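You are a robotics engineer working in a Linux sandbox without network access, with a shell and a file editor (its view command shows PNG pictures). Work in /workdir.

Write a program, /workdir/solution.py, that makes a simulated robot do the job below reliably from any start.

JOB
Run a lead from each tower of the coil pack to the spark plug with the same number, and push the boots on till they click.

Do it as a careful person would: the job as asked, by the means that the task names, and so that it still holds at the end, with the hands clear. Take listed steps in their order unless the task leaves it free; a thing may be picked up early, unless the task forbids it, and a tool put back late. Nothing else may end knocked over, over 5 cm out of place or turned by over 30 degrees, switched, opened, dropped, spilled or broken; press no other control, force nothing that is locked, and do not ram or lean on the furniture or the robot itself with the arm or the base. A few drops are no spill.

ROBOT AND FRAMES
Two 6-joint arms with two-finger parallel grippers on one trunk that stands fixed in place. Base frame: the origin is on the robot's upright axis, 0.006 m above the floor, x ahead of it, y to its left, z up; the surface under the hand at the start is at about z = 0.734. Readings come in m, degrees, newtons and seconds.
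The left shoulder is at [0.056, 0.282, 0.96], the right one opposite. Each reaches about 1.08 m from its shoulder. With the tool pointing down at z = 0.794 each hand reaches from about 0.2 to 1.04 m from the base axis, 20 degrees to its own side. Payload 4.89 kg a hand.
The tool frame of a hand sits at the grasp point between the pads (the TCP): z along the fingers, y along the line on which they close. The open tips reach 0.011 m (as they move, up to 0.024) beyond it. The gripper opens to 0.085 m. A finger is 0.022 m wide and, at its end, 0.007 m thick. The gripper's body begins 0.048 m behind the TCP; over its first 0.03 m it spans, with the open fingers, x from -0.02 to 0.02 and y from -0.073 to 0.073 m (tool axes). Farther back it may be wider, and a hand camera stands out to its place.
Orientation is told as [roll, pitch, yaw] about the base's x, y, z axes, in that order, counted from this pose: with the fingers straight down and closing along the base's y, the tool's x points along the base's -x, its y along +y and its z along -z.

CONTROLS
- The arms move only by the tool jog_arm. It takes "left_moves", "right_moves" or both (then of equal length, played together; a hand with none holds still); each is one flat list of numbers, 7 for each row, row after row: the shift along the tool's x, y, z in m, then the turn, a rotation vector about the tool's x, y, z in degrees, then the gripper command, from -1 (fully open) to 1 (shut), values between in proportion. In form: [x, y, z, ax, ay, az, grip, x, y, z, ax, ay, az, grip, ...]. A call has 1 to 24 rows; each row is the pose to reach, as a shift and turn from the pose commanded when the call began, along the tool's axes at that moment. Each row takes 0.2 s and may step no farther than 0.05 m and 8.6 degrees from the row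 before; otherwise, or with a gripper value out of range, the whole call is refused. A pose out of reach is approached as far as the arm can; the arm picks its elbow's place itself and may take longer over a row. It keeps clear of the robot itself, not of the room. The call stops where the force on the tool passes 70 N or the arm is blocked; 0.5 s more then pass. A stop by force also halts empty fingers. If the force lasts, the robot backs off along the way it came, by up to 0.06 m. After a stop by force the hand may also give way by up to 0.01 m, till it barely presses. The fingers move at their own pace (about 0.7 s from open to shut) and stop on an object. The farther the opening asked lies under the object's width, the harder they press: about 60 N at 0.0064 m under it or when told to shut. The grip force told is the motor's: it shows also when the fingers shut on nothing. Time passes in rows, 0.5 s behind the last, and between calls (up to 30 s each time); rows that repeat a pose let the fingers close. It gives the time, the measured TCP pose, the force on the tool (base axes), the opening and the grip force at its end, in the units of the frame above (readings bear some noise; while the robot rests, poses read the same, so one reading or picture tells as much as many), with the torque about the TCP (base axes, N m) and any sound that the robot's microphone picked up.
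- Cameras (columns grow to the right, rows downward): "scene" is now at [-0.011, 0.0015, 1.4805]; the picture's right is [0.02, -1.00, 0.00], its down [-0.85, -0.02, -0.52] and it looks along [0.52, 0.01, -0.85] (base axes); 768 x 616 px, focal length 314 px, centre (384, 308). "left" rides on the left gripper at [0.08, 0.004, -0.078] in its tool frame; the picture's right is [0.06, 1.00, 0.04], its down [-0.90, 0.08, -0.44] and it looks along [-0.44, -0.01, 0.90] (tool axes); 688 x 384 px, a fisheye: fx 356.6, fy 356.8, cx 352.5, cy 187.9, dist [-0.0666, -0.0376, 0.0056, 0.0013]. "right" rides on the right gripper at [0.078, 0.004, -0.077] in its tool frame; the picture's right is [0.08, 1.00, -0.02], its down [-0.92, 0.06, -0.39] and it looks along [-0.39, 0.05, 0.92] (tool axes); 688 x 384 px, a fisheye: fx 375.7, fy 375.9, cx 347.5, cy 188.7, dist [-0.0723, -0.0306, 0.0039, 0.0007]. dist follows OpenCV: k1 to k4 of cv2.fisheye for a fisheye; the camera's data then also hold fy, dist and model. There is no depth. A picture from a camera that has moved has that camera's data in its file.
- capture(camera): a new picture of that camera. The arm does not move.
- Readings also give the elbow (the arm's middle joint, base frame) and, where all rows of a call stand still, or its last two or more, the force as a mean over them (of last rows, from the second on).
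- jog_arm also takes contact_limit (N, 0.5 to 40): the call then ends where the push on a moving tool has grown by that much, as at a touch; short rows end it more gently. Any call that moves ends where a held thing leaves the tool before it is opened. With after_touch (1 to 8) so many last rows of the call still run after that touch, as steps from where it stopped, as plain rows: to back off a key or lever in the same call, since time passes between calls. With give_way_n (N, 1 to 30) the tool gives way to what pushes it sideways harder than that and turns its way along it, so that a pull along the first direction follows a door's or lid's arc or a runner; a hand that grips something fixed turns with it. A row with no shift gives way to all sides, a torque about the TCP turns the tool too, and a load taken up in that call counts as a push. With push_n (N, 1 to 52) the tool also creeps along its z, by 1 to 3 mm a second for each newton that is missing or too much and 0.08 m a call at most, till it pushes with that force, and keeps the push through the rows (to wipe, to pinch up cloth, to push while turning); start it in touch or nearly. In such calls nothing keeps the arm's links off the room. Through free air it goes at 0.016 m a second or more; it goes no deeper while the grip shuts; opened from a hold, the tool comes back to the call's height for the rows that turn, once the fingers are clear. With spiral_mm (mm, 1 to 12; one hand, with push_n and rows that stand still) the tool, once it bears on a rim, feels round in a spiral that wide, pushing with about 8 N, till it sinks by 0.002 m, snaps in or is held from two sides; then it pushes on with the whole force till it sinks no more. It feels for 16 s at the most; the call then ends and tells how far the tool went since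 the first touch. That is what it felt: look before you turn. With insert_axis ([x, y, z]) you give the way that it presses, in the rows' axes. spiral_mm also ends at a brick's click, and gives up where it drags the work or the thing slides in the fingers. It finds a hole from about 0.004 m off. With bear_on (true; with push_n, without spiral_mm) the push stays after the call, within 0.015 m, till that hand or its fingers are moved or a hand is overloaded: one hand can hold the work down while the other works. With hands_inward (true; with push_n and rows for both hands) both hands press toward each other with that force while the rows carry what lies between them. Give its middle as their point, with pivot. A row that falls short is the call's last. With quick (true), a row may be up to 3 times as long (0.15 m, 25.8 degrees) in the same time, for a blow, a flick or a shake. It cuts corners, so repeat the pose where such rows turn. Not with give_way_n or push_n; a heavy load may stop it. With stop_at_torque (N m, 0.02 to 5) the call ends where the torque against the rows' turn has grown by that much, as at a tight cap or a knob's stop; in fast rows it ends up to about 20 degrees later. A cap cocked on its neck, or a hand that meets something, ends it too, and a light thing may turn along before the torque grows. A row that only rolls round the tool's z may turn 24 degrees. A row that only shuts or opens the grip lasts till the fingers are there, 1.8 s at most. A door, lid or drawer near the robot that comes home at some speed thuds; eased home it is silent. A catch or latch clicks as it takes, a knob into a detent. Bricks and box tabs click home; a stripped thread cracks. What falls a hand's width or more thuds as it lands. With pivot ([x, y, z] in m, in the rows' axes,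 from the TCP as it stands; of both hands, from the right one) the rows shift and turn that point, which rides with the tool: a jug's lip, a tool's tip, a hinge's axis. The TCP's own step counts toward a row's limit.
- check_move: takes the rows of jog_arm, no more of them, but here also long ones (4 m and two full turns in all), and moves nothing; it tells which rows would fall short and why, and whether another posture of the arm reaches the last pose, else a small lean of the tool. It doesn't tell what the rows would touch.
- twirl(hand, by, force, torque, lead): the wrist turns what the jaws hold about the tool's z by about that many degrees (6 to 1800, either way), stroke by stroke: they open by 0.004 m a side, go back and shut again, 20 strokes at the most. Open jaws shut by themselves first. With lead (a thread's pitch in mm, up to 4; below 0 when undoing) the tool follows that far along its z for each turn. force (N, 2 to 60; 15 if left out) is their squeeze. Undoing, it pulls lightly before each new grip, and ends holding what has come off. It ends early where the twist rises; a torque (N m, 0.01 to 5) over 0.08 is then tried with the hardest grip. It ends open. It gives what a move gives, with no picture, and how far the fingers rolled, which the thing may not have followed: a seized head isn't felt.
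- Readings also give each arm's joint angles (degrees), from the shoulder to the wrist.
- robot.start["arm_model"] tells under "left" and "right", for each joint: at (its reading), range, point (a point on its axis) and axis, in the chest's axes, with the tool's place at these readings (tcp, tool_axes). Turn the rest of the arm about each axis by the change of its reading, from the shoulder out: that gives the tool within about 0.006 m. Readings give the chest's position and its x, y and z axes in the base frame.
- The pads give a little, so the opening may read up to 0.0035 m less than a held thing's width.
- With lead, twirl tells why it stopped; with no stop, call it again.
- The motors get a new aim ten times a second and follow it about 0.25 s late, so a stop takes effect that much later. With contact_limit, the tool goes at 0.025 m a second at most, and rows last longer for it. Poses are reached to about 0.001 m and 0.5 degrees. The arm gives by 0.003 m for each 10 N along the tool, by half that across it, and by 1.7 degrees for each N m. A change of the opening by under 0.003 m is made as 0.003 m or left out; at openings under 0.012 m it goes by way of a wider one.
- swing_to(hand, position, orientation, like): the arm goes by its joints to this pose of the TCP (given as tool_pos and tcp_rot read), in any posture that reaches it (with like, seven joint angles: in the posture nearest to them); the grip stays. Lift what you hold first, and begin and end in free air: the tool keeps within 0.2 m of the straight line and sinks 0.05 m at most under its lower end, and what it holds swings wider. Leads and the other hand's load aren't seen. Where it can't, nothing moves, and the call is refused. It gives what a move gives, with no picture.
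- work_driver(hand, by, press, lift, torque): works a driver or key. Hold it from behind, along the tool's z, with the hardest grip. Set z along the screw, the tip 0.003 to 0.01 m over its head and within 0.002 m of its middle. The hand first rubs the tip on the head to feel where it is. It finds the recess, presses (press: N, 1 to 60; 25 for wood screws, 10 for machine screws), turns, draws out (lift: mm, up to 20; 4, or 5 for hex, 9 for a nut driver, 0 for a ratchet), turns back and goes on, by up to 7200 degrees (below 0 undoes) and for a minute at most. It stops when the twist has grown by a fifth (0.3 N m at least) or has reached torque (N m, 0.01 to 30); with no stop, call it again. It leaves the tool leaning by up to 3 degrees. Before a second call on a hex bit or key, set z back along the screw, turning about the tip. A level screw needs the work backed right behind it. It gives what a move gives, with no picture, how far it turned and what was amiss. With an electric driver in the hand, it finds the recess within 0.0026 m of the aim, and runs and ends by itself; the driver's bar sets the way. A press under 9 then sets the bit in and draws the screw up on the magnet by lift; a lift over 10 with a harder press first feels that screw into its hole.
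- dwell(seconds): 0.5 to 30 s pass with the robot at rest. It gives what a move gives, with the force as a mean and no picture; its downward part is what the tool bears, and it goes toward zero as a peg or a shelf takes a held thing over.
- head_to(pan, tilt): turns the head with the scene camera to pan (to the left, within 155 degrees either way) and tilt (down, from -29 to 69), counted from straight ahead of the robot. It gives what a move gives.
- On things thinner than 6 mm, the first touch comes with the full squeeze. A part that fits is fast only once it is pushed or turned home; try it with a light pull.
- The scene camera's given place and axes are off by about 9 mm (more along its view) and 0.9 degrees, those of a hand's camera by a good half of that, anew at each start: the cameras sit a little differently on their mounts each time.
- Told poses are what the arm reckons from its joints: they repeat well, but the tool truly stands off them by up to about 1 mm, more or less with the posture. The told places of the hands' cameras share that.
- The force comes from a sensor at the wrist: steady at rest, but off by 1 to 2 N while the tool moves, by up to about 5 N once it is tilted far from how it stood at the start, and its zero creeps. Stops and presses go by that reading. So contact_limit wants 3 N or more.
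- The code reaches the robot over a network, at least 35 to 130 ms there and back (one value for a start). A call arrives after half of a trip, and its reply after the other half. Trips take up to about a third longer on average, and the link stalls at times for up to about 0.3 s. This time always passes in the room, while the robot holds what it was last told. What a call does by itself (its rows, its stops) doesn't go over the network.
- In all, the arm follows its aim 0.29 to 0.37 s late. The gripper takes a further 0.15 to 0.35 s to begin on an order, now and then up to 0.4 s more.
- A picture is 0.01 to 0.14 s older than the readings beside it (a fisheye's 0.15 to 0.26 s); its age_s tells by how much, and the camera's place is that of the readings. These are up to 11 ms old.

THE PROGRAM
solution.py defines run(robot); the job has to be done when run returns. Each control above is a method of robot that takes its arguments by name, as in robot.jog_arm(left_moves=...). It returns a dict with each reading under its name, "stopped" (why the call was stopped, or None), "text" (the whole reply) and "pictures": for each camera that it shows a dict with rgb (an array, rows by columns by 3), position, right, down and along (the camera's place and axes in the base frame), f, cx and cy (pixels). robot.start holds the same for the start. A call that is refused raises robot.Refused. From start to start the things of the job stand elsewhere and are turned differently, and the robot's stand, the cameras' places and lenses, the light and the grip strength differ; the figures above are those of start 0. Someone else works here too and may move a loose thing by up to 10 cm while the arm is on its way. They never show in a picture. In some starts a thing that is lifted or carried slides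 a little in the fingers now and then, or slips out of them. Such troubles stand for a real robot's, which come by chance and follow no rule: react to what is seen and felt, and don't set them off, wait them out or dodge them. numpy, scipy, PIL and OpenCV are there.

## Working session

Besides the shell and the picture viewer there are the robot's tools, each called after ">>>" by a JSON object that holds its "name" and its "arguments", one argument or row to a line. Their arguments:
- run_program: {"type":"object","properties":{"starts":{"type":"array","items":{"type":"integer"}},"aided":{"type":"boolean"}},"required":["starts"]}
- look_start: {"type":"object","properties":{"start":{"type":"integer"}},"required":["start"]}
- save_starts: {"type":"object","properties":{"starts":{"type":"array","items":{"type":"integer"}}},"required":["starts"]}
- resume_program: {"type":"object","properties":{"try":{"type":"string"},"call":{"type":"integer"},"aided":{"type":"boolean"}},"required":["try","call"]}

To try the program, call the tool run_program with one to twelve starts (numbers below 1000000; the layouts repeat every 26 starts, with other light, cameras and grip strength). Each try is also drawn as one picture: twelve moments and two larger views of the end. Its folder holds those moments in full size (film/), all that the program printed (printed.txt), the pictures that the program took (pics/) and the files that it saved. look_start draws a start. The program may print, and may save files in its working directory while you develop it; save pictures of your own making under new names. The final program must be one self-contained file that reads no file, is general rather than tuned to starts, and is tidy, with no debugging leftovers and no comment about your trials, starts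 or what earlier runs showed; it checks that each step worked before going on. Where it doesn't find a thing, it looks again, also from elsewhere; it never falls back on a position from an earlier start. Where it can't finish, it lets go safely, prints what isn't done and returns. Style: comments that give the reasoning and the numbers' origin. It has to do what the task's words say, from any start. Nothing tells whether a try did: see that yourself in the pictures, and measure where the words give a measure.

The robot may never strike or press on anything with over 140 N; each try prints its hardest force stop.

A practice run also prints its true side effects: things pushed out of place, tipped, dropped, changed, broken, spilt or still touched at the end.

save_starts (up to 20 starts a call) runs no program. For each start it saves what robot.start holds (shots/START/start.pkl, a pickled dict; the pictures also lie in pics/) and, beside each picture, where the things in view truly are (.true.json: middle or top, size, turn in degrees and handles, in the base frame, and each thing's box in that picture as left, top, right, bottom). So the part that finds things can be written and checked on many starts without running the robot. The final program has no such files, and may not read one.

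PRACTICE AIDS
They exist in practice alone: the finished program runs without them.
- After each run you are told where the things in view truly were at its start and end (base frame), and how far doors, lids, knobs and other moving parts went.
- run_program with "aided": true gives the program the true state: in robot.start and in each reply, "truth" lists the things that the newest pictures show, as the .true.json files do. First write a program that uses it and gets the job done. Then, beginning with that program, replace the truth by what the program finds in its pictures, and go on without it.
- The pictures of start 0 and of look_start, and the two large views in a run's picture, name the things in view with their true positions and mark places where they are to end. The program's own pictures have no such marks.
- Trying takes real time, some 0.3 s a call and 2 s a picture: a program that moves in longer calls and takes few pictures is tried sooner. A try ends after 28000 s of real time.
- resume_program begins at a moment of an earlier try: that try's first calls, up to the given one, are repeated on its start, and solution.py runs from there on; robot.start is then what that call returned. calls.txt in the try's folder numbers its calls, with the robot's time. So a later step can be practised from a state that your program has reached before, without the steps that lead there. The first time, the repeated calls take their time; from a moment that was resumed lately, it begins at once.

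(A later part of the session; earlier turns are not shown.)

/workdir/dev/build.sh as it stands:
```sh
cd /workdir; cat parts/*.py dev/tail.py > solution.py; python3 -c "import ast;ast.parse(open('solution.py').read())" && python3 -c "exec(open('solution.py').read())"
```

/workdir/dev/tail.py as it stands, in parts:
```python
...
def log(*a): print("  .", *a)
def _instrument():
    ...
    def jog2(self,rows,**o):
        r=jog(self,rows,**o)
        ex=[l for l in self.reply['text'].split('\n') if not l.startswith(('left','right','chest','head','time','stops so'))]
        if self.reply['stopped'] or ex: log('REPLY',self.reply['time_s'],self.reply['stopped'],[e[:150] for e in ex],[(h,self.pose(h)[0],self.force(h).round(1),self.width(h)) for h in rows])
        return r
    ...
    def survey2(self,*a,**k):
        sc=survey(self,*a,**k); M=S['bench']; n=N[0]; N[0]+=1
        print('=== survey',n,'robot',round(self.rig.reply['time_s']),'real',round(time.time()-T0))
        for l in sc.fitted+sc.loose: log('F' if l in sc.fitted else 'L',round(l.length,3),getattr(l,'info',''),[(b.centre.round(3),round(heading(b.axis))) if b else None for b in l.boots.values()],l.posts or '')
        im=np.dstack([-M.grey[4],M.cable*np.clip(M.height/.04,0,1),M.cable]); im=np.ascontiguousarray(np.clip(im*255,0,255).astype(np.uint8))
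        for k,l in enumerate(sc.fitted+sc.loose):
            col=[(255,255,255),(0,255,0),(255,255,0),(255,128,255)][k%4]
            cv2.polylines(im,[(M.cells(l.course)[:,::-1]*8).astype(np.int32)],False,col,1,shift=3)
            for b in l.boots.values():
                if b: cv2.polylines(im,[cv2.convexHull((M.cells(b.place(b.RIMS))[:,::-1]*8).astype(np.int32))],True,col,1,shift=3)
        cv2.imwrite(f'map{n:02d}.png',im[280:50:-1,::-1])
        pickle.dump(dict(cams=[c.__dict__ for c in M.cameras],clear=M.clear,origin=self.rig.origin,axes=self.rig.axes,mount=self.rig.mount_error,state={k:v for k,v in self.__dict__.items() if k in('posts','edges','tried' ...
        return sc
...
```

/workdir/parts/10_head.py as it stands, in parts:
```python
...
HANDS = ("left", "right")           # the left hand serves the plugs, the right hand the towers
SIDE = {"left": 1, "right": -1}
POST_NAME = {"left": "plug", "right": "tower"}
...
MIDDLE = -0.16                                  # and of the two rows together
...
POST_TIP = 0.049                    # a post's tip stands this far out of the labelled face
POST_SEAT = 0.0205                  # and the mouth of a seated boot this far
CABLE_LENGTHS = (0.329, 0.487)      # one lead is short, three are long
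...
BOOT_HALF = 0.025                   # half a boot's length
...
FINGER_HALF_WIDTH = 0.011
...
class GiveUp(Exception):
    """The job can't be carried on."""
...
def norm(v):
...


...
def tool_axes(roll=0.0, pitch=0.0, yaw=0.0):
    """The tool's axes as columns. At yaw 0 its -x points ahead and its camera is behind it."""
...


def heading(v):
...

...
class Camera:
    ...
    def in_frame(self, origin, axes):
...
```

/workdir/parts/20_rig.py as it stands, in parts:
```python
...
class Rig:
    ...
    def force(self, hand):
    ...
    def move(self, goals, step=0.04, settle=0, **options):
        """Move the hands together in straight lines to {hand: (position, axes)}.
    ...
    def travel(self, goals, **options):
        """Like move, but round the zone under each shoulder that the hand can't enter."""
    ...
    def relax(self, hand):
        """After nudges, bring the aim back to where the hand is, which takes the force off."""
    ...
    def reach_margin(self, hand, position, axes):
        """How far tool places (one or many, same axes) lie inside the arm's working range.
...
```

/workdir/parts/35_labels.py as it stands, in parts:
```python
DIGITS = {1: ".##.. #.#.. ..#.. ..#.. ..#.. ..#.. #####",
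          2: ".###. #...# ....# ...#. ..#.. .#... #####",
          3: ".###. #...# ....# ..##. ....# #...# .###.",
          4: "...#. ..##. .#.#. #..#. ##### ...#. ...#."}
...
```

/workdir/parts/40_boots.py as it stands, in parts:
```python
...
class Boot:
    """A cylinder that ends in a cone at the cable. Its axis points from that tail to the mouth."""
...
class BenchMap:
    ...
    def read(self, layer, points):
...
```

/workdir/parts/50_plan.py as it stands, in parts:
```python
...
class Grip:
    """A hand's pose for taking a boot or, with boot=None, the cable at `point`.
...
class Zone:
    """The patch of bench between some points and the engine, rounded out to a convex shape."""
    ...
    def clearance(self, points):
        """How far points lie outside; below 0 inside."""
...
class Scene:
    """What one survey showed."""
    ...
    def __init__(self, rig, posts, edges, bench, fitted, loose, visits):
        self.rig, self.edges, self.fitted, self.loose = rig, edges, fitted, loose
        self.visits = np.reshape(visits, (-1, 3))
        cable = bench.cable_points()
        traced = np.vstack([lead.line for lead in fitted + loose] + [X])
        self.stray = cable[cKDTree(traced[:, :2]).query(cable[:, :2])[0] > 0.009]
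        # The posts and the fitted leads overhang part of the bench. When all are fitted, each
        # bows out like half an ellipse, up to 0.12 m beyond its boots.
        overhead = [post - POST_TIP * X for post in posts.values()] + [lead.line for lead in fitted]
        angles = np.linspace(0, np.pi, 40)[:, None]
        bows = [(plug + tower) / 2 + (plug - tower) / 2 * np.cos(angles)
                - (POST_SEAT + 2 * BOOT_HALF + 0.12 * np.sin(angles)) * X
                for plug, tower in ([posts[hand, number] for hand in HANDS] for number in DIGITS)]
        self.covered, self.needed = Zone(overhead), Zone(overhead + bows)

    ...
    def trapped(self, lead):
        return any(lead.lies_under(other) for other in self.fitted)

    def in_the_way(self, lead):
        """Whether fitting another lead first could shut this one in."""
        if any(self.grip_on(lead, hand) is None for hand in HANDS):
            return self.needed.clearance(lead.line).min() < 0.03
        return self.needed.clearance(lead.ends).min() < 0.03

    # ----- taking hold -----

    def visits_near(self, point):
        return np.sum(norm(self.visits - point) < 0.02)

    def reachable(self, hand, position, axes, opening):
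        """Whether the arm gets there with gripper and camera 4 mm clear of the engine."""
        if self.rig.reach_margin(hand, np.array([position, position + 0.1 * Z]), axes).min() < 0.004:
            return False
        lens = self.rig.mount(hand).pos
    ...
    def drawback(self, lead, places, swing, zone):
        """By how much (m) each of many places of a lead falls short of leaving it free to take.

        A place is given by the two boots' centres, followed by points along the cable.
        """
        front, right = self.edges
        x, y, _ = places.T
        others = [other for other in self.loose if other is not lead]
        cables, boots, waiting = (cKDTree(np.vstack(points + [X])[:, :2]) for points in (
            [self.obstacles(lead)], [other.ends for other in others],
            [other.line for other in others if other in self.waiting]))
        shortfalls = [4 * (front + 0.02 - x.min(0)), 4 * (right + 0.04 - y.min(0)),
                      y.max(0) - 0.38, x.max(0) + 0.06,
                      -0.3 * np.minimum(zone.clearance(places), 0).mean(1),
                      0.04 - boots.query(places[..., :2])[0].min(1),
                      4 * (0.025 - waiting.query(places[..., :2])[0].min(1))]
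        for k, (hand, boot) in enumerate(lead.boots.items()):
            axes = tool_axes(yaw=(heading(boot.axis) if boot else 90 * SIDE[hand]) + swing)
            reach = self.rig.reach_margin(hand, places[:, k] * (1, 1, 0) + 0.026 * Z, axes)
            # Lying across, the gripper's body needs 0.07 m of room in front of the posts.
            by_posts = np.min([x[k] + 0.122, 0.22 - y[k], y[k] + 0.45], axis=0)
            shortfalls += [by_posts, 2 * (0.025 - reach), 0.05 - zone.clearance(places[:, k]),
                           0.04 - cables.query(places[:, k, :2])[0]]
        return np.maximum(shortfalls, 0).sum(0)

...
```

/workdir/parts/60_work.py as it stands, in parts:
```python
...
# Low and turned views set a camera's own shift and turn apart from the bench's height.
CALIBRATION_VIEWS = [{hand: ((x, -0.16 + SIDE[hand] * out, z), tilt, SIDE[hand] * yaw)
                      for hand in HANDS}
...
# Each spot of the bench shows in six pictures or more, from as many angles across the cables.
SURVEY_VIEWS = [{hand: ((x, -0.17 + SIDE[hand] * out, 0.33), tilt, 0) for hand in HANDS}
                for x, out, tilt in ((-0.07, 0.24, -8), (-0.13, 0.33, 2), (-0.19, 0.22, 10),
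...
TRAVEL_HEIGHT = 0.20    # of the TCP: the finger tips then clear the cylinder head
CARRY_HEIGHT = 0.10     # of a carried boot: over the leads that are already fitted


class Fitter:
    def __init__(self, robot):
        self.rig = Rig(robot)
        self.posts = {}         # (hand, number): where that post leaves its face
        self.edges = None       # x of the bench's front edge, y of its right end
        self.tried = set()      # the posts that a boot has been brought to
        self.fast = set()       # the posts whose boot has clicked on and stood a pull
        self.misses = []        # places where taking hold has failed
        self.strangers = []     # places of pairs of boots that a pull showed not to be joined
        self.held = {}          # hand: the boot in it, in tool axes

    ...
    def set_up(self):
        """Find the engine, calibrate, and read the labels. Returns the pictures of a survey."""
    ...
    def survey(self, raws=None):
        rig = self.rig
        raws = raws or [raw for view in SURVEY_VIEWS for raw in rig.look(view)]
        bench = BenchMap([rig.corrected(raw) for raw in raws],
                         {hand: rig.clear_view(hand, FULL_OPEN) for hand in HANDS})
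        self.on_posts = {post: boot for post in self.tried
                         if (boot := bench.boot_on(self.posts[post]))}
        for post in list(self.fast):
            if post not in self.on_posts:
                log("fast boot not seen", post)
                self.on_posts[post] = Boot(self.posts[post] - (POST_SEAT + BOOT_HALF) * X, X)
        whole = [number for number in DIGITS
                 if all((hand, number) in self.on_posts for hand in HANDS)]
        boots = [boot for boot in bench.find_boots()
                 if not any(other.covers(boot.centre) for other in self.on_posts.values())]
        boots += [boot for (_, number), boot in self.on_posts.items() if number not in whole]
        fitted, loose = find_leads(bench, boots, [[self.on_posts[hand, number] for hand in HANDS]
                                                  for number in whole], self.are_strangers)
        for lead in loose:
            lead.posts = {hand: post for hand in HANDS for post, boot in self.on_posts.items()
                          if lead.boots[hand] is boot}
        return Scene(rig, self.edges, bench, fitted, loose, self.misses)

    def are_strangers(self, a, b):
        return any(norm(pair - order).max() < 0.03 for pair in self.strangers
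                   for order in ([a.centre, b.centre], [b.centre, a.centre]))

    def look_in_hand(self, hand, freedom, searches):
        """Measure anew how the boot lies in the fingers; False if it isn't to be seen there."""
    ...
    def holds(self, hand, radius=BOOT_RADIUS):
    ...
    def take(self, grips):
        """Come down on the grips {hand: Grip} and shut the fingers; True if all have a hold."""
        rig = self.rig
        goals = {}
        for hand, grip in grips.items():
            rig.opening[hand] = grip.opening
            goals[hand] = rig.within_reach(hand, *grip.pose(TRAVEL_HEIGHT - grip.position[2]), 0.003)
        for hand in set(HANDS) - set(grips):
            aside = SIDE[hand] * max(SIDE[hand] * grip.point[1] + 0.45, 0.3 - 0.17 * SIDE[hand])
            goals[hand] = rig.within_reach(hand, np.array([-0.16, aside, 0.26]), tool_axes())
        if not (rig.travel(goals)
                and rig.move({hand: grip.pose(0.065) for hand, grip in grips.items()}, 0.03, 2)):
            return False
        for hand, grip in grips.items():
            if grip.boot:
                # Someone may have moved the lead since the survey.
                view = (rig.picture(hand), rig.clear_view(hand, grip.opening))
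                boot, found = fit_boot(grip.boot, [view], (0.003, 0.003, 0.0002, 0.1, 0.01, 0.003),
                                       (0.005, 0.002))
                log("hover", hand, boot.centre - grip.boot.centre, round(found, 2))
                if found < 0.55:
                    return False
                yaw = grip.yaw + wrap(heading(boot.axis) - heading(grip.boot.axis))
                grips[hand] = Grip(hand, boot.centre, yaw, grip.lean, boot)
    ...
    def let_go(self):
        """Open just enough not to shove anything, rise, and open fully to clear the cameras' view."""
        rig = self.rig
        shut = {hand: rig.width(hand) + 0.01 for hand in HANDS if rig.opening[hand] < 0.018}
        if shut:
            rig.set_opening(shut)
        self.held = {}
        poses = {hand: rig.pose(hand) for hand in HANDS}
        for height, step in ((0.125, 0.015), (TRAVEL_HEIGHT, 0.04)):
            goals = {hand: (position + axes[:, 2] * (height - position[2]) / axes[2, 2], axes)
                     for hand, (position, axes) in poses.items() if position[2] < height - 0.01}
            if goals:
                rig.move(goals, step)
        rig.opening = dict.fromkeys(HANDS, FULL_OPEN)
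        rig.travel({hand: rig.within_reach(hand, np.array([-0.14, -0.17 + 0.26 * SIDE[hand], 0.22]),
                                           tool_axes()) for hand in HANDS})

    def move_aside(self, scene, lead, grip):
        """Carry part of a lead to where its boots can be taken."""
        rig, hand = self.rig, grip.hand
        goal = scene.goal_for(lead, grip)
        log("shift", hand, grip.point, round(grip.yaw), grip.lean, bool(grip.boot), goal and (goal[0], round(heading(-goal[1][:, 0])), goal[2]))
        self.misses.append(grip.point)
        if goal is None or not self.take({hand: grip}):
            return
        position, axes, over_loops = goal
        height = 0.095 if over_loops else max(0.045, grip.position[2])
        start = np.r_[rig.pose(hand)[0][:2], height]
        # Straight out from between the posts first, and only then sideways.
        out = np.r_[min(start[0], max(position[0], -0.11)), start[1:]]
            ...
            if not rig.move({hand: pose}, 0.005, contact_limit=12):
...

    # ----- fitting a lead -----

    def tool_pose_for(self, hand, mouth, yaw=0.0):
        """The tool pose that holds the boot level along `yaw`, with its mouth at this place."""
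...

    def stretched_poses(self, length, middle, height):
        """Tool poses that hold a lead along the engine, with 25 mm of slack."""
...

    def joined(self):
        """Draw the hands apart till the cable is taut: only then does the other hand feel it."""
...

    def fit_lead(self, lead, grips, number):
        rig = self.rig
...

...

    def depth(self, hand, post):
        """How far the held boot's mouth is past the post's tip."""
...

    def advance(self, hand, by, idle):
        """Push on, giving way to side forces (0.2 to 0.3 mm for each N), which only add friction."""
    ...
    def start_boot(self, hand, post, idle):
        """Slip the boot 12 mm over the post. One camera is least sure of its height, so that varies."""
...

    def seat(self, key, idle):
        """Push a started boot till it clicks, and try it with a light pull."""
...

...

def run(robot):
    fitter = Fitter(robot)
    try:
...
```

View /workdir/view/a.jpg

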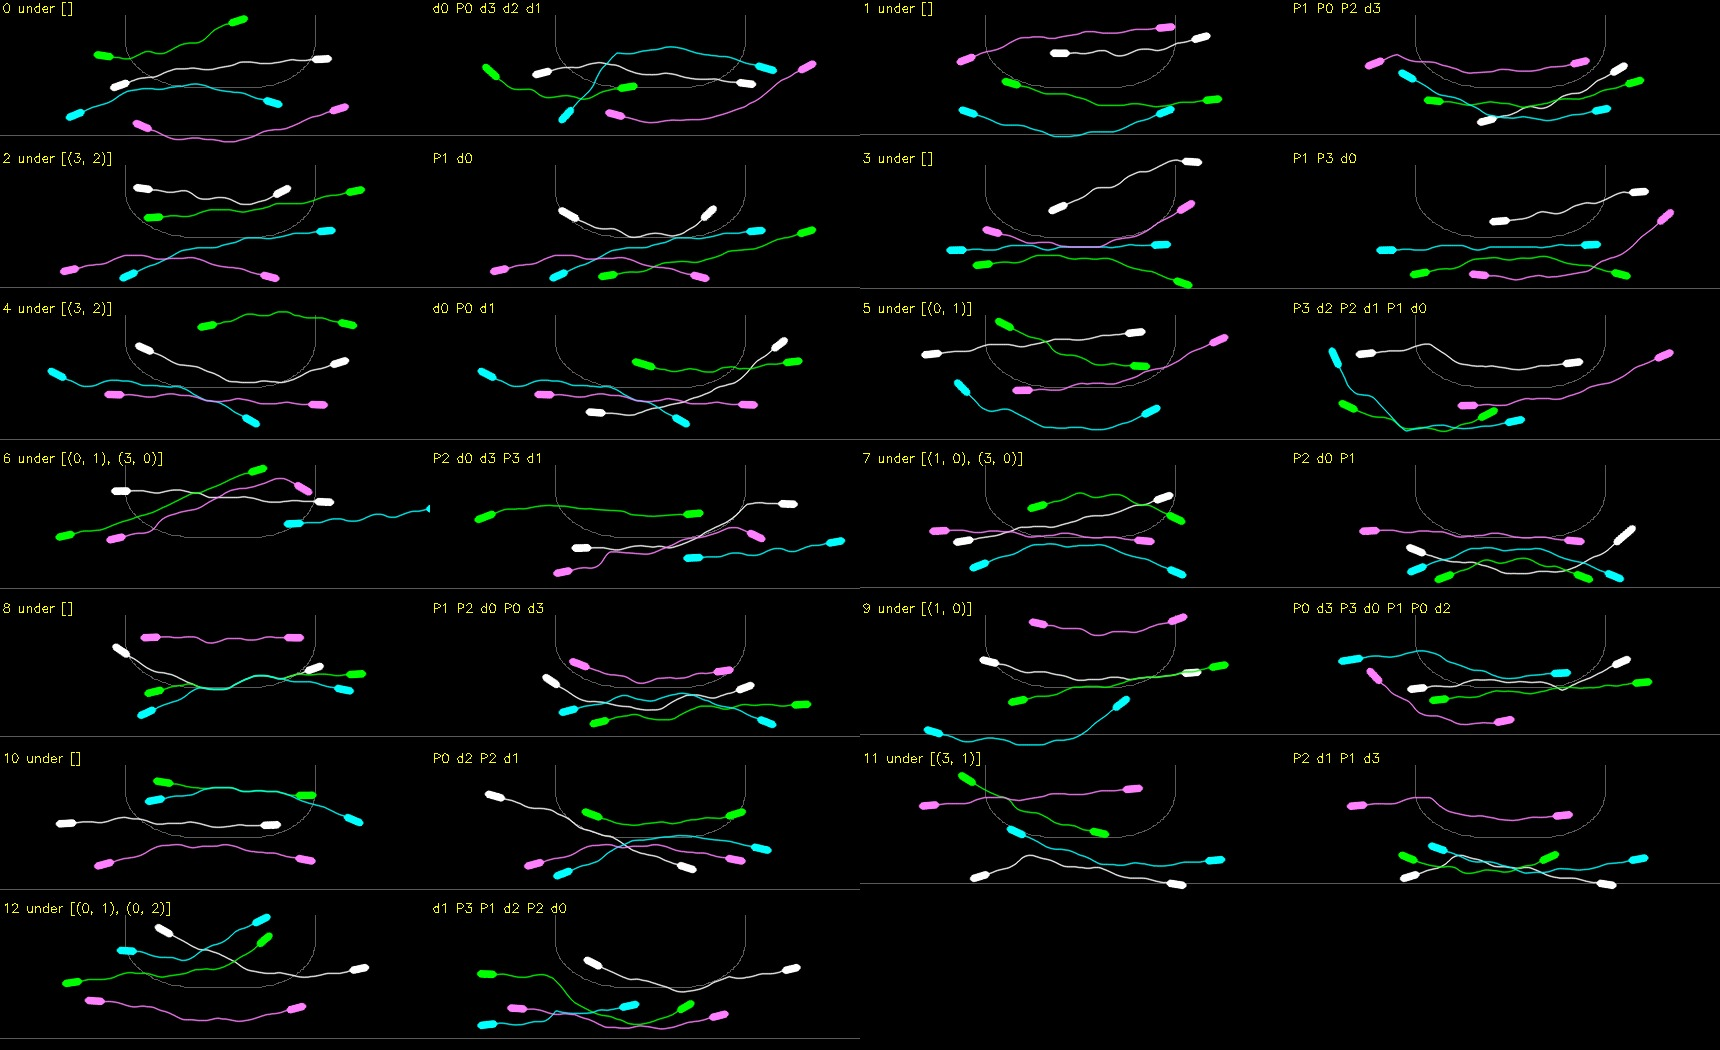

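```bash
cd /workdir && python3 - <<'EOF'
p='parts/50_plan.py'; s=open(p).read()
s=s.replace('''        shortfalls = [4 * (front''','''        gaps = cables.query(places[..., :2], distance_upper_bound=0.04)[0]
        shortfalls = [4 * (front''')
s=s.replace('''                      0.04 - boots.query''','''                      3 * np.maximum(0.02 - gaps, 0).mean(1),
                      0.04 - boots.query''')
s=s.replace('''0.05 - zone.clearance(places[:, k]),
                           0.04 - cables.query(places[:, k, :2])[0]]''','''0.05 - zone.clearance(places[:, k]),
                           0.04 - gaps[:, k]]''')
s=s.replace('''        overhead = [post - POST_TIP * X for post in posts.values()] + [lead.line for lead in fitted]
''','''        self.tips = [post - POST_TIP * X for post in posts.values()]
        overhead = self.tips + [lead.line for lead in fitted]
''')
s=s.replace('''    # ----- taking hold -----
''','''    def way_out(self, lead, grips):
        """How far these grips must draw the lead toward the robot till nothing hangs over it."""
        zone = self.covered if self.trapped(lead) else Zone(self.tips)
        way = 0.0
        while zone.clearance(lead.line - way * X).min() < 0.01 and all(
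                self.rig.reach_margin(hand, grip.position - way * X, grip.axes) > 0.015
                for hand, grip in grips.items()):
            way += 0.01
        return way

    # ----- taking hold -----
''')
open(p,'w').write(s)

p='parts/60_work.py'; s=open(p).read()
s=s.replace('''        self.misses = []        # places where taking hold has failed
''','''        self.on_posts = {}      # post: the boot that the last survey saw on it
        self.visits = []        # places where a hand has tried to take hold
''')
s=s.replace("-0.16 + SIDE[hand] * out","MIDDLE + SIDE[hand] * out").replace("-0.17 + SIDE[hand] * out","MIDDLE + SIDE[hand] * out").replace("-0.17 + 0.26 * SIDE","MIDDLE + 0.26 * SIDE").replace("0.3 - 0.17 * SIDE[hand]","0.3 + MIDDLE * SIDE[hand]")
a=s.index('        for post in list(self.fast):'); b=s.index('        whole = [number')
s=s[:a]+s[b:]
a=s.index('        for lead in loose:\n            lead.posts'); b=s.index('    def are_strangers')
s=s[:a]+'        return Scene(rig, self.posts, self.edges, bench, fitted, loose, self.visits)\n\n'+s[b:]
s=s.replace('''            if grip.boot:
                # Someone''','''            if grip.boot and grip.boot not in self.on_posts.values():
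                # Someone''')
s=s.replace('''        goals = {}
        for hand, grip in grips.items():
            rig.opening[hand] = grip.opening
''','''        goals = {}
        for hand, grip in grips.items():
            self.visits.append(grip.point)
            rig.opening[hand] = grip.opening
''')
a=s.index('    def move_aside('); b=s.index('    # ----- fitting a lead')
s=s[:a]+'''    def to_height(self, hands, height, limit):
        """Raise or lower the hands on the spot, till they meet more than `limit` (N)."""
        poses = {hand: self.rig.pose(hand) for hand in hands}
        return self.rig.move({hand: (np.r_[position[:2], height], axes) for hand, (position, axes)
                              in poses.items()}, 0.005, contact_limit=limit)

    def lift(self, scene, lead, grips):
        """Draw a lead held by both boots out from under whatever hangs over it, and raise it."""
        way = scene.way_out(lead, grips)
        for shift in [(0, 0, 0.015), (-way, 0, 0.025)] if way else []:
            if not self.rig.move({hand: (grip.position + shift, grip.axes)
                                  for hand, grip in grips.items()}, 0.005, contact_limit=15):
                return False
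        return self.to_height(grips, CARRY_HEIGHT, 15)

    def carry(self, scene, lead, grips, poses):
        """Move a lead by both boots."""
        if not self.take(grips):
            return
        above = {hand: (np.r_[position[:2], CARRY_HEIGHT], axes)
                 for hand, (position, axes) in poses.items()}
        if self.lift(scene, lead, grips):
            self.rig.move(above, 0.015)
        self.to_height(HANDS, SET_DOWN_HEIGHT, 6)

    def drag(self, scene, lead, grips, poses):
        """Move a lead by one hand."""
        if not self.take(grips):
            return
        (hand, grip), = grips.items()
        position, axes = poses[hand]
        on_loops = grip.point[2] > scene.LOOP_HEIGHT and not scene.trapped(lead)
        height = CARRY_HEIGHT if on_loops else max(0.045, grip.position[2])
        start = np.r_[grip.position[:2], height]
        # Straight out from between the posts first, and only then sideways.
        out = np.r_[min(start[0], max(position[0], -0.11)), start[1:]]
        for pose in ((start, grip.axes), (out, grip.axes), (np.r_[position[:2], height], axes)):
            if not self.rig.move({hand: pose}, 0.005, contact_limit=12):
                break
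        self.to_height([hand], position[2], 6)

'''+s[b:]
s=s.replace('''CARRY_HEIGHT = 0.10     # of a carried boot: over the leads that are already fitted
''','''CARRY_HEIGHT = 0.117    # a held boot, 17 mm lower, then clears the leads that are already fitted
SET_DOWN_HEIGHT = 0.029  # and here it is 3 mm off the bench
''')
a=s.index('    def stretched_poses('); b=s.index('    def joined(')
s=s[:a]+'''    def stretched_poses(self, length, x, y):
        """Tool poses that hold a lead along the engine, its middle at x, y, with 25 mm of slack."""
        half = length / 2 + BOOT_HALF - 0.0125
        poses = {hand: (np.array([x, y + SIDE[hand] * half, CARRY_HEIGHT]),
                        tool_axes(yaw=90 * SIDE[hand])) for hand in HANDS}
        if x < -0.13 and min(self.rig.reach_margin(hand, *poses[hand]) for hand in HANDS) < 0.01:
            return self.stretched_poses(length, x + 0.01, y)
        return poses

'''+s[b:]
a=s.index('    def fit_lead('); b=s.index('    def depth(')
s=s[:a]+'''    def fit_lead(self, scene, lead, grips, number):
        rig = self.rig
        if not self.take(grips):
            return
        for hand, grip in grips.items():
            # The boot's height is known here, so this picture tells its size, by which later
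            # pictures tell its height. The pads have set it square between them.
            boot = grip.boot.in_frame(*rig.pose(hand))
            self.held[hand] = Boot(boot.centre * (1, 0, 1), boot.axis * (1, 0, 1), boot.size)
            self.look_in_hand(hand, (0.003, 0.0005, 0.0001, 0.01, 0.05, 0.02), (0.003, 0.001))
        middle = np.mean([self.posts[hand, number][1] for hand in HANDS])
        if not self.lift(scene, lead, grips):
            self.to_height(HANDS, SET_DOWN_HEIGHT, 6)
        elif not rig.travel(self.stretched_poses(lead.length, -0.18, middle), step=0.015):
            self.lay_down(lead.length)
        elif not self.joined() and all(map(self.holds, HANDS)):
            print("these two boots are not on one lead; putting them back")
            self.strangers.append(np.array([grip.point for grip in grips.values()]))
            rig.travel({hand: grip.pose(0.09) for hand, grip in grips.items()}, step=0.015)
            self.to_height(HANDS, SET_DOWN_HEIGHT, 6)
        elif not (all(map(self.holds, HANDS)) and self.plug_in(number)):
            self.lay_down(lead.length)

    def lay_down(self, length):
        """Lay the lead out straight in front of the fitted ones, with whichever hands hold it."""
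        rig = self.rig
        hands = [hand for hand in HANDS if self.holds(hand)]
        print("laying the lead down to take it anew")
        if not hands:
            return
        rig.move({hand: (np.r_[min(position[0], -0.1), position[1:]], axes)
                  for hand in hands for position, axes in [rig.pose(hand)]}, 0.004, contact_limit=25)
        self.to_height(hands, TRAVEL_HEIGHT, 15)
        poses = self.stretched_poses(length, -0.23, MIDDLE + 0.08 * sum(map(SIDE.get, hands)))
        rig.travel({hand: (np.r_[poses[hand][0][:2], TRAVEL_HEIGHT], poses[hand][1])
                    for hand in hands}, step=0.01)
        self.to_height(hands, SET_DOWN_HEIGHT, 6)

    def plug_in(self, number):
        """Start the held boots on their posts, then push them home. False if they didn't start."""
        rig = self.rig

        def before_tips(gap, rise):
            return {hand: self.tool_pose_for(
                hand, self.posts[hand, number] + (-POST_TIP - gap, 0, rise)) for hand in HANDS}

        # This far out, the cameras see the boots against the bench, not against the dark engine.
        if not rig.travel(before_tips(0.10, 0.04), step=0.015, settle=2):
            return False
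        for hand in HANDS:
            self.look_in_hand(hand, (0.005, 0.0001, 0.003, 0.002, 0.1, 0.001), (0.006, 0.003, 0.001))
        if not (rig.move(before_tips(0.008, 0.04), 0.015)
                and rig.move(before_tips(0.008, 0.0), 0.005, contact_limit=12)
                and rig.move(before_tips(0.004, 0.0), 0.004, 1)):
            return False
        idle = {hand: rig.force(hand) for hand in HANDS}
        for hand in HANDS:
            self.tried.add((hand, number))
            self.fast.discard((hand, number))
            if not self.start_boot(hand, self.posts[hand, number], idle[hand]):
                return False
        for hand in filter(self.holds, HANDS):
            self.seat(hand, number, idle[hand])
        return True

'''+s[b:]
a=s.index('    def seat('); b=s.index('def run(robot)')
s=s[:a]+'''    def seat(self, hand, number, idle):
        """Push a started boot till it clicks, and try it with a light pull."""
        rig, post = self.rig, self.posts[hand, number]
        clicks = rig.clicks
        for _ in range(40):
            # The click comes up to 2 mm short of the seat, so one more step follows it. Far past
            # the seat it is the fingers that slide; at 70 N the robot would stop by itself.
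            last = rig.clicks > clicks
            push = self.advance(hand, 0.0025, idle)
            log("seat", hand, round(self.depth(hand, post) * 1e3, 1), rig.force(hand) - idle)
            if last or push > 60 or self.depth(hand, post) > POST_TIP - POST_SEAT + 0.006:
                break
        rig.relax(hand)
        log("seated", hand, rig.clicks - clicks, round(push), round(self.depth(hand, post) * 1e3, 1), rig.force(hand) - idle)
        if rig.clicks == clicks:
            return
        depth = self.depth(hand, post)
        for _ in range(8):
            pull = -self.advance(hand, -0.001, idle)
            if self.depth(hand, post) < depth - 0.003:
                break
            if pull > 3:
                self.fast.add((hand, number))
                print(f"{POST_NAME[hand]} {number}: clicked on and stood a pull of {pull:.0f} N")
                break
        rig.relax(hand)

    def push_home(self, hand, number):
        """Seat a boot that is on only part of the way. From behind, it can't slide in the fingers."""
        boot = self.on_posts[hand, number]
        if self.take({hand: Grip(hand, boot.tail - (FINGER_HALF_WIDTH + 0.002) * X, 0.0)}):
            self.held[hand] = boot.in_frame(*self.rig.pose(hand))
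            self.seat(hand, number, self.rig.force(hand))

    def pull_off(self, hand, number):
        """Take a lead that hangs by one boot off its post, to fit it again from the start."""
        boot = self.on_posts[hand, number]
        if self.take({hand: Grip(hand, boot.centre, 0.0, boot=boot)}):
            self.fast.discard((hand, number))
            self.held[hand] = boot.in_frame(*self.rig.pose(hand))
            idle = self.rig.force(hand)
            for _ in range(25):
                if self.advance(hand, -0.003, idle) < -58:
                    break
                if self.depth(hand, self.posts[hand, number]) < 0:
                    return self.lay_down(CABLE_LENGTHS[1])
            self.rig.relax(hand)

    # ----- the whole job -----

    def number_for(self, lead):
        """The short lead spans only the nearest pair of posts, so no other may take that pair."""
        numbers = sorted(DIGITS, key=lambda n: norm(self.posts["left", n] - self.posts["right", n]))
        for number in numbers[:1] if lead.length < np.mean(CABLE_LENGTHS) else numbers[1:]:
            if ("left", number) not in self.on_posts:
                return number
        return None

    def next_step(self, scene, impatient):
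        """Do the one thing that the survey calls for."""
        for hand, number in self.on_posts:
            if any((other, number) not in self.on_posts for other in HANDS):
                return self.pull_off(hand, number)
            if (hand, number) not in self.fast:
                return self.push_home(hand, number)
        lead, grips, poses = scene.next_step(impatient) or (None, None, None)
        log("step", lead and scene.loose.index(lead), grips and [(h, g.point.round(3), round(g.yaw), g.lean, bool(g.boot)) for h, g in grips.items()], poses and [(p.round(3)[:2], round(heading(-a[:, 0]))) for p, a in poses.values()])
        if poses:
            (self.carry if len(grips) == 2 else self.drag)(scene, lead, grips, poses)
        elif lead and self.number_for(lead):
            self.fit_lead(scene, lead, grips, self.number_for(lead))

    def undone(self):
        return [f"{POST_NAME[hand]} {number}" for number in DIGITS for hand in HANDS
                if (hand, number) not in self.fast.intersection(self.on_posts)]

    def work(self):
        scene = self.survey(self.set_up())
        fewest, idle_rounds = len(self.undone()), 0
        while self.undone():
            if idle_rounds == 16:
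                raise GiveUp("no headway")
            self.next_step(scene, impatient=idle_rounds >= 10)
            self.let_go()
            scene = self.survey()
            idle_rounds = 0 if len(self.undone()) < fewest else idle_rounds + 1
            fewest = min(fewest, len(self.undone()))


def run(robot):
    fitter = Fitter(robot)
    try:
        fitter.work()
        print("done: all four leads are clicked on at both ends")
    except (GiveUp, robot.Refused) as reason:
        print(f"not finished ({reason}); no boot is fast on: {', '.join(fitter.undone())}")
        fitter.let_go()
'''
open(p,'w').write(s)
p='dev/tail.py'; s=open(p).read()
s=s.replace(",l.posts or '')",")").replace("'misses'","'visits'")
s=s.replace("[e[:150] for e in ex]","[e[:150] for e in ex if not e.startswith('stopped')]").replace("self.reply['stopped'],[e","str(self.reply['stopped'])[:110],[e")
s+='''
_run=run
def run(robot):
    try: _run(robot)
    finally: print(' '*1500+'.')
'''
open(p,'w').write(s)
EOF
cat > dev/brief.sh <<'EOF'
grep -v "on post\|\. start \|\. seat \|\. pull\|in hand\|   true\|\. F \|hover\|heard: snap\|MOVE FAILED\|clicked on and\|^    *\.$\|from left to" $1/printed.txt | sed 's/array//g; s/the force on the tool changed by as much as was asked[^[]*/CONTACT /; s/([0-9.]*, [0-9.]*, [0-9.]*) //; s/[(,)]//g; s/  */ /g' | cut -c1-${2:-220}
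EOF
sh dev/build.sh
```

```text
(no output)
```

>>> {"name": "run_program", "arguments": {
  "starts": [0,1,2,3,4,5,6,8,9,10,12,19],
  "aided": true
}}

```text
start 0: the simulator could not run this start; take another

start 1: the simulator could not run this start; take another

start 2: the program ran to its end; ended at 961 s after 597 calls; force stops 1, the hardest at 77 N; side effects: none; picture: runs/015_start2/film.png
truly, at the start (base frame, m): plug lead middle [0.423, 0.045, 0.737]; lead boot middle [0.405, 0.306, 0.741], turned -167.0 degrees; lead boot middle [0.383, -0.215, 0.741], turned -16.0 degrees; plug lead middle [0.464, -0.102, 0.739]; lead boot middle [0.391, 0.151, 0.743], turned -80.0 degrees; lead boot middle [0.501, -0.364, 0.741], turned -173.0 degrees; plug lead middle [0.566, -0.18, 0.737]; lead boot middle [0.542, 0.084, 0.741], turned -176.0 degrees; lead boot middle [0.605, -0.442, 0.741], turned -165.0 degrees; plug lead middle [0.593, -0.072, 0.737]; lead boot middle [0.617, 0.111, 0.741], turned -13.0 degrees; lead boot middle [0.605, -0.25, 0.741], turned 8.0 degrees
truly, at the end (base frame, m): plug lead middle [0.533, -0.11, 0.783]; lead boot middle [0.632, 0.079, 0.793], turned 112.0 degrees; lead boot middle [0.629, -0.301, 0.792], turned 94.0 degrees; plug lead middle [0.534, -0.031, 0.78]; lead boot middle [0.633, 0.159, 0.792], turned 49.0 degrees; lead boot middle [0.63, -0.221, 0.792], turned -147.0 degrees; plug lead middle [0.521, -0.172, 0.771]; lead boot middle [0.632, -0.001, 0.792], turned 53.0 degrees; lead boot middle [0.629, -0.341, 0.792], turned -142.0 degrees; plug lead middle [0.54, -0.171, 0.778]; lead boot middle [0.631, -0.081, 0.792], turned -87.0 degrees; lead boot middle [0.629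, -0.261, 0.792], turned -93.0 degrees
22   0.8824  -1.6   ]
  . seat right 30.2 [-41.0807  -1.9575   1.2   ]
  . seated right 1 41 30.5 [-2.7032  0.2699  1.3   ]
tower 2: clicked on and stood a pull of 6 N
  . on post [0.     0.1199 0.0599] -0.07 0.91
  . on post [ 0.0018 -0.2599  0.0591] -0.07 0.89
  . on post [ 0.     -0.1199  0.0599] -0.07 0.92
  . on post [ 0.0017 -0.3     0.0591] -0.071 0.86
  . on post [ 0.     -0.04    0.0599] -0.07 0.91
  . on post [ 0.0016 -0.3802  0.0591] -0.071 0.76
  . on post [ 0.0017 -0.3401  0.0591] -0.07 0.82
  . on post [0.     0.04   0.0599] -0.07 0.86
=== survey 8 robot 960 real 3607
  . F 0.482  [(array([-0.046,  0.12 ,  0.06 ]), 0), (array([-0.045, -0.26 ,  0.059]), 0)]
  . F 0.478  [(array([-0.046,  0.04 ,  0.06 ]), 0), (array([-0.045, -0.34 ,  0.059]), 0)]
  . F 0.474  [(array([-0.046, -0.04 ,  0.06 ]), 0), (array([-0.046, -0.38 ,  0.059]), 0)]
  . F 0.304  [(array([-0.046, -0.12 ,  0.06 ]), 0), (array([-0.046, -0.3  ,  0.059]), 0)]
done: all four leads are clicked on at both ends
                                                                                                                                                                                                                                                                                                                                                                                                                                                                                                                                                                                                                                                                                                                                                                                                                                                                                                                                                                                                                                                                                                                                                                                                                                                                                                                                                                                                                   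                                                                                                                                         .

start 3: the simulator could not run this start; take another

start 4: the simulator could not run this start; take another

start 5: the simulator could not run this start; take another

start 6: the simulator could not run this start; take another

start 8: the simulator could not run this start; take another

start 9: the program ran to its end; ended at 1242 s after 781 calls; force stops 0; side effects: wj lead1 a on the floor; wj lead1 b on the floor; picture: runs/015_start9/film.png
truly, at the start (base frame, m): plug lead middle [0.223, 0.161, 0.738]; lead boot middle [0.23, 0.416, 0.756], turned 130.0 degrees; lead boot middle [0.324, -0.07, 0.754], turned 38.0 degrees; plug lead middle [0.379, -0.062, 0.751]; lead boot middle [0.322, 0.197, 0.754], turned -167.0 degrees; lead boot middle [0.435, -0.321, 0.754], turned -176.0 degrees; plug lead middle [0.397, 0.013, 0.754]; lead boot middle [0.421, 0.276, 0.754], turned 170.0 degrees; lead boot middle [0.414, -0.25, 0.763], turned 21.0 degrees; plug lead middle [0.518, -0.028, 0.75]; lead boot middle [0.53, 0.156, 0.754], turned -12.0 degrees; lead boot middle [0.553, -0.208, 0.754], turned -162.0 degrees; lead chart middle [0.792, -0.169, 0.877], turned -82.0 degrees
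truly, at the end (base frame, m): plug lead middle [0.344, -0.035, 0.01]; lead boot middle [0.146, -0.213, 0.014], turned -50.0 degrees; plug lead middle [0.4, -0.044, 0.782]; lead boot middle [0.502, 0.132, 0.805], turned -86.0 degrees; lead boot middle [0.517, -0.207, 0.805], turned -88.0 degrees; plug lead middle [0.408, 0.018, 0.792]; lead boot middle [0.498, 0.212, 0.805], turned -174.0 degrees; lead boot middle [0.515, -0.167, 0.805], turned 93.0 degrees; plug lead middle [0.417, -0.044, 0.798]; lead boot middle [0.505, 0.052, 0.805], turned -103.0 degrees; lead boot middle [0.513, -0.128, 0.805], turned -69.0 degrees; lead chart middle [0.792, -0.169, 0.877], turned -82.0 degrees
real 3802
  . F 0.48  [(array([-0.049,  0.04 ,  0.06 ]), 0), (array([-0.048, -0.34 ,  0.061]), 0)]
  . F 0.47  [(array([-0.05, -0.04,  0.06]), 0), (array([-0.049, -0.38 ,  0.061]), 0)]
  . F 0.315  [(array([-0.049, -0.12 ,  0.06 ]), 0), (array([-0.048, -0.3  ,  0.061]), 0)]
  . ready [] waiting []
  . moves []
  . step None None None
  . on post [-0.     -0.1201  0.0597] -0.074 0.89
  . on post [ 0.0003 -0.3003  0.0607] -0.073 0.89
  . on post [ 0.0003 -0.3801  0.0607] -0.074 0.9
  . on post [-0.     -0.04    0.0597] -0.074 0.89
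  . on post [ 0.0003 -0.3402  0.0607] -0.074 0.9
  . on post [0.     0.04   0.0597] -0.074 0.87
=== survey 25 robot 1236 real 3829
  . F 0.479  [(array([-0.049,  0.04 ,  0.06 ]), 0), (array([-0.049, -0.34 ,  0.061]), 0)]
  . F 0.47  [(array([-0.049, -0.04 ,  0.06 ]), 0), (array([-0.049, -0.38 ,  0.061]), 0)]
  . F 0.315  [(array([-0.049, -0.12 ,  0.06 ]), 0), (array([-0.048, -0.3  ,  0.061]), 0)]
not finished (no headway); no boot is fast on: plug 1, tower 1
                                                                                                                                                                                                                                                                                                                                                                                                                                                                                                                                                                                                                                                                                                                                                                                                                                                                                                                                                                                                                                                                                                                                                                                                                                                                                                                                                                                                                                                                                                                                                            .

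start 10: the simulator could not run this start; take another

start 12: the program ran to its end; ended at 948 s after 608 calls; force stops 0; side effects: none; picture: runs/015_start12/film.png
truly, at the start (base frame, m): plug lead middle [0.39, 0.01, 0.743]; lead boot middle [0.459, 0.265, 0.747], turned -12.0 degrees; lead boot middle [0.369, -0.25, 0.747], turned -174.0 degrees; plug lead middle [0.496, -0.173, 0.744]; lead boot middle [0.616, 0.06, 0.747], turned -38.0 degrees; lead boot middle [0.449, -0.428, 0.747], turned -176.0 degrees; plug lead middle [0.511, 0.054, 0.746]; lead boot middle [0.515, 0.318, 0.747], turned 0.0 degrees; lead boot middle [0.556, -0.193, 0.785], turned 119.0 degrees; plug lead middle [0.562, -0.014, 0.748]; lead boot middle [0.578, 0.164, 0.747], turned -13.0 degrees; lead boot middle [0.61, -0.191, 0.747], turned -158.0 degrees; lead chart middle [0.828, -0.369, 0.879], turned -95.0 degrees
truly, at the end (base frame, m): plug lead middle [0.501, -0.013, 0.791]; lead boot middle [0.624, 0.163, 0.798], turned 101.0 degrees; lead boot middle [0.573, -0.213, 0.798], turned 4.0 degrees; plug lead middle [0.472, -0.147, 0.78]; lead boot middle [0.603, 0.005, 0.798], turned 83.0 degrees; lead boot middle [0.557, -0.332, 0.798], turned 81.0 degrees; plug lead middle [0.491, -0.092, 0.784]; lead boot middle [0.613, 0.084, 0.798], turned 107.0 degrees; lead boot middle [0.562, -0.292, 0.798], turned -91.0 degrees; plug lead middle [0.49, -0.147, 0.789]; lead boot middle [0.592, -0.074, 0.798], turned -93.0 degrees; lead boot middle [0.568, -0.252, 0.798], turned -99.0 degrees
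7716  -1.4   ]
  . seat right 29.9 [-39.5653   0.7773  -0.7   ]
  . seated right 1 40 30.2 [-2.7475 -0.5754 -2.    ]
tower 1: clicked on and stood a pull of 3 N
  . on post [ 0.0006 -0.3411  0.0604] -0.072 0.87
  . on post [ 0.     -0.0401  0.0591] -0.072 0.87
  . on post [ 0.0006 -0.2609  0.0604] -0.073 0.91
  . on post [0.     0.0401 0.0591] -0.073 0.85
  . on post [ 0.0006 -0.301   0.0604] -0.072 0.87
  . on post [ 0.     -0.1204  0.0591] -0.073 0.88
  . on post [0.     0.1204 0.0591] -0.073 0.86
  . on post [ 0.0006 -0.3812  0.0604] -0.073 0.87
=== survey 11 robot 948 real 3630
  . F 0.483  [(array([-0.048,  0.12 ,  0.059]), 0), (array([-0.048, -0.261,  0.06 ]), 0)]
  . F 0.481  [(array([-0.048,  0.04 ,  0.059]), 0), (array([-0.047, -0.341,  0.06 ]), 0)]
  . F 0.476  [(array([-0.047, -0.04 ,  0.059]), 0), (array([-0.048, -0.381,  0.06 ]), 0)]
  . F 0.316  [(array([-0.048, -0.12 ,  0.059]), 0), (array([-0.047, -0.301,  0.06 ]), 0)]
done: all four leads are clicked on at both ends
                                                                                                                                                                                                                                                                                                                                                                                                                                                                                                                                                                                                                                                                                                                                                                                                                                                                                                                                                                                                                                                                                                                                                                                                                                                                                                                                                                                                                                                          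                                                                                                  .

start 19: the program ran to its end; ended at 1177 s after 704 calls; force stops 0; side effects: none; picture: runs/015_start19/film.png
truly, at the start (base frame, m): plug lead middle [0.431, 0.041, 0.753]; lead boot middle [0.397, 0.301, 0.757], turned -156.0 degrees; lead boot middle [0.398, -0.221, 0.757], turned -15.0 degrees; plug lead middle [0.502, -0.046, 0.755]; lead boot middle [0.531, 0.217, 0.758], turned -166.0 degrees; lead boot middle [0.448, -0.284, 0.757], turned -67.0 degrees; plug lead middle [0.488, 0.078, 0.757]; lead boot middle [0.464, 0.344, 0.757], turned -174.0 degrees; lead boot middle [0.513, -0.187, 0.758], turned -20.0 degrees; plug lead middle [0.476, 0.029, 0.756]; lead boot middle [0.37, 0.177, 0.758], turned 38.0 degrees; lead boot middle [0.554, -0.134, 0.757], turned -151.0 degrees
truly, at the end (base frame, m): plug lead middle [0.506, 0.02, 0.799]; lead boot middle [0.587, 0.217, 0.808], turned 100.0 degrees; lead boot middle [0.623, -0.16, 0.808], turned 92.0 degrees; plug lead middle [0.518, -0.132, 0.779]; lead boot middle [0.602, 0.058, 0.808], turned -94.0 degrees; lead boot middle [0.635, -0.28, 0.808], turned -80.0 degrees; plug lead middle [0.512, -0.061, 0.805]; lead boot middle [0.595, 0.137, 0.808], turned 156.0 degrees; lead boot middle [0.631, -0.24, 0.808], turned -81.0 degrees; plug lead middle [0.527, -0.119, 0.798]; lead boot middle [0.61, -0.022, 0.808], turned 97.0 degrees; lead boot middle [0.627, -0.201, 0.808], turned 95.0 degrees
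[-46.0425  -2.3856  -0.2   ]
  . seat right 28.7 [-51.8225   0.1818   1.1   ]
  . seated right 1 52 28.9 [-3.9843 -1.725   0.1   ]
tower 2: clicked on and stood a pull of 6 N
  . on post [0.     0.1199 0.0597] -0.075 0.86
  . on post [ 0.0001 -0.3001  0.0603] -0.075 0.89
  . on post [ 0.0002 -0.3802  0.0603] -0.075 0.83
  . on post [-0.     -0.04    0.0597] -0.077 0.87
  . on post [ 0.0001 -0.2601  0.0603] -0.077 0.9
  . on post [0.     0.04   0.0597] -0.076 0.9
  . on post [ 0.0001 -0.3402  0.0603] -0.075 0.87
  . on post [-0.     -0.1199  0.0597] -0.076 0.91
=== survey 14 robot 1176 real 3911
  . F 0.482  [(array([-0.05,  0.12,  0.06]), 0), (array([-0.052, -0.26 ,  0.06 ]), 0)]
  . F 0.486  [(array([-0.051,  0.04 ,  0.06 ]), 0), (array([-0.05, -0.34,  0.06]), 0)]
  . F 0.463  [(array([-0.052, -0.04 ,  0.06 ]), 0), (array([-0.05, -0.38,  0.06]), 0)]
  . F 0.31  [(array([-0.051, -0.12 ,  0.06 ]), 0), (array([-0.05, -0.3 ,  0.06]), 0)]
done: all four leads are clicked on at both ends
                                                                                                                                                                                                                                                                                                                                                                                                                                                                                                                                                                                                                                                                                                                                                                                                                                                                                                                                                                                                                                                                                                                                                                                                                                                                                                                                                                                                                                                          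                                                                                                  .
```

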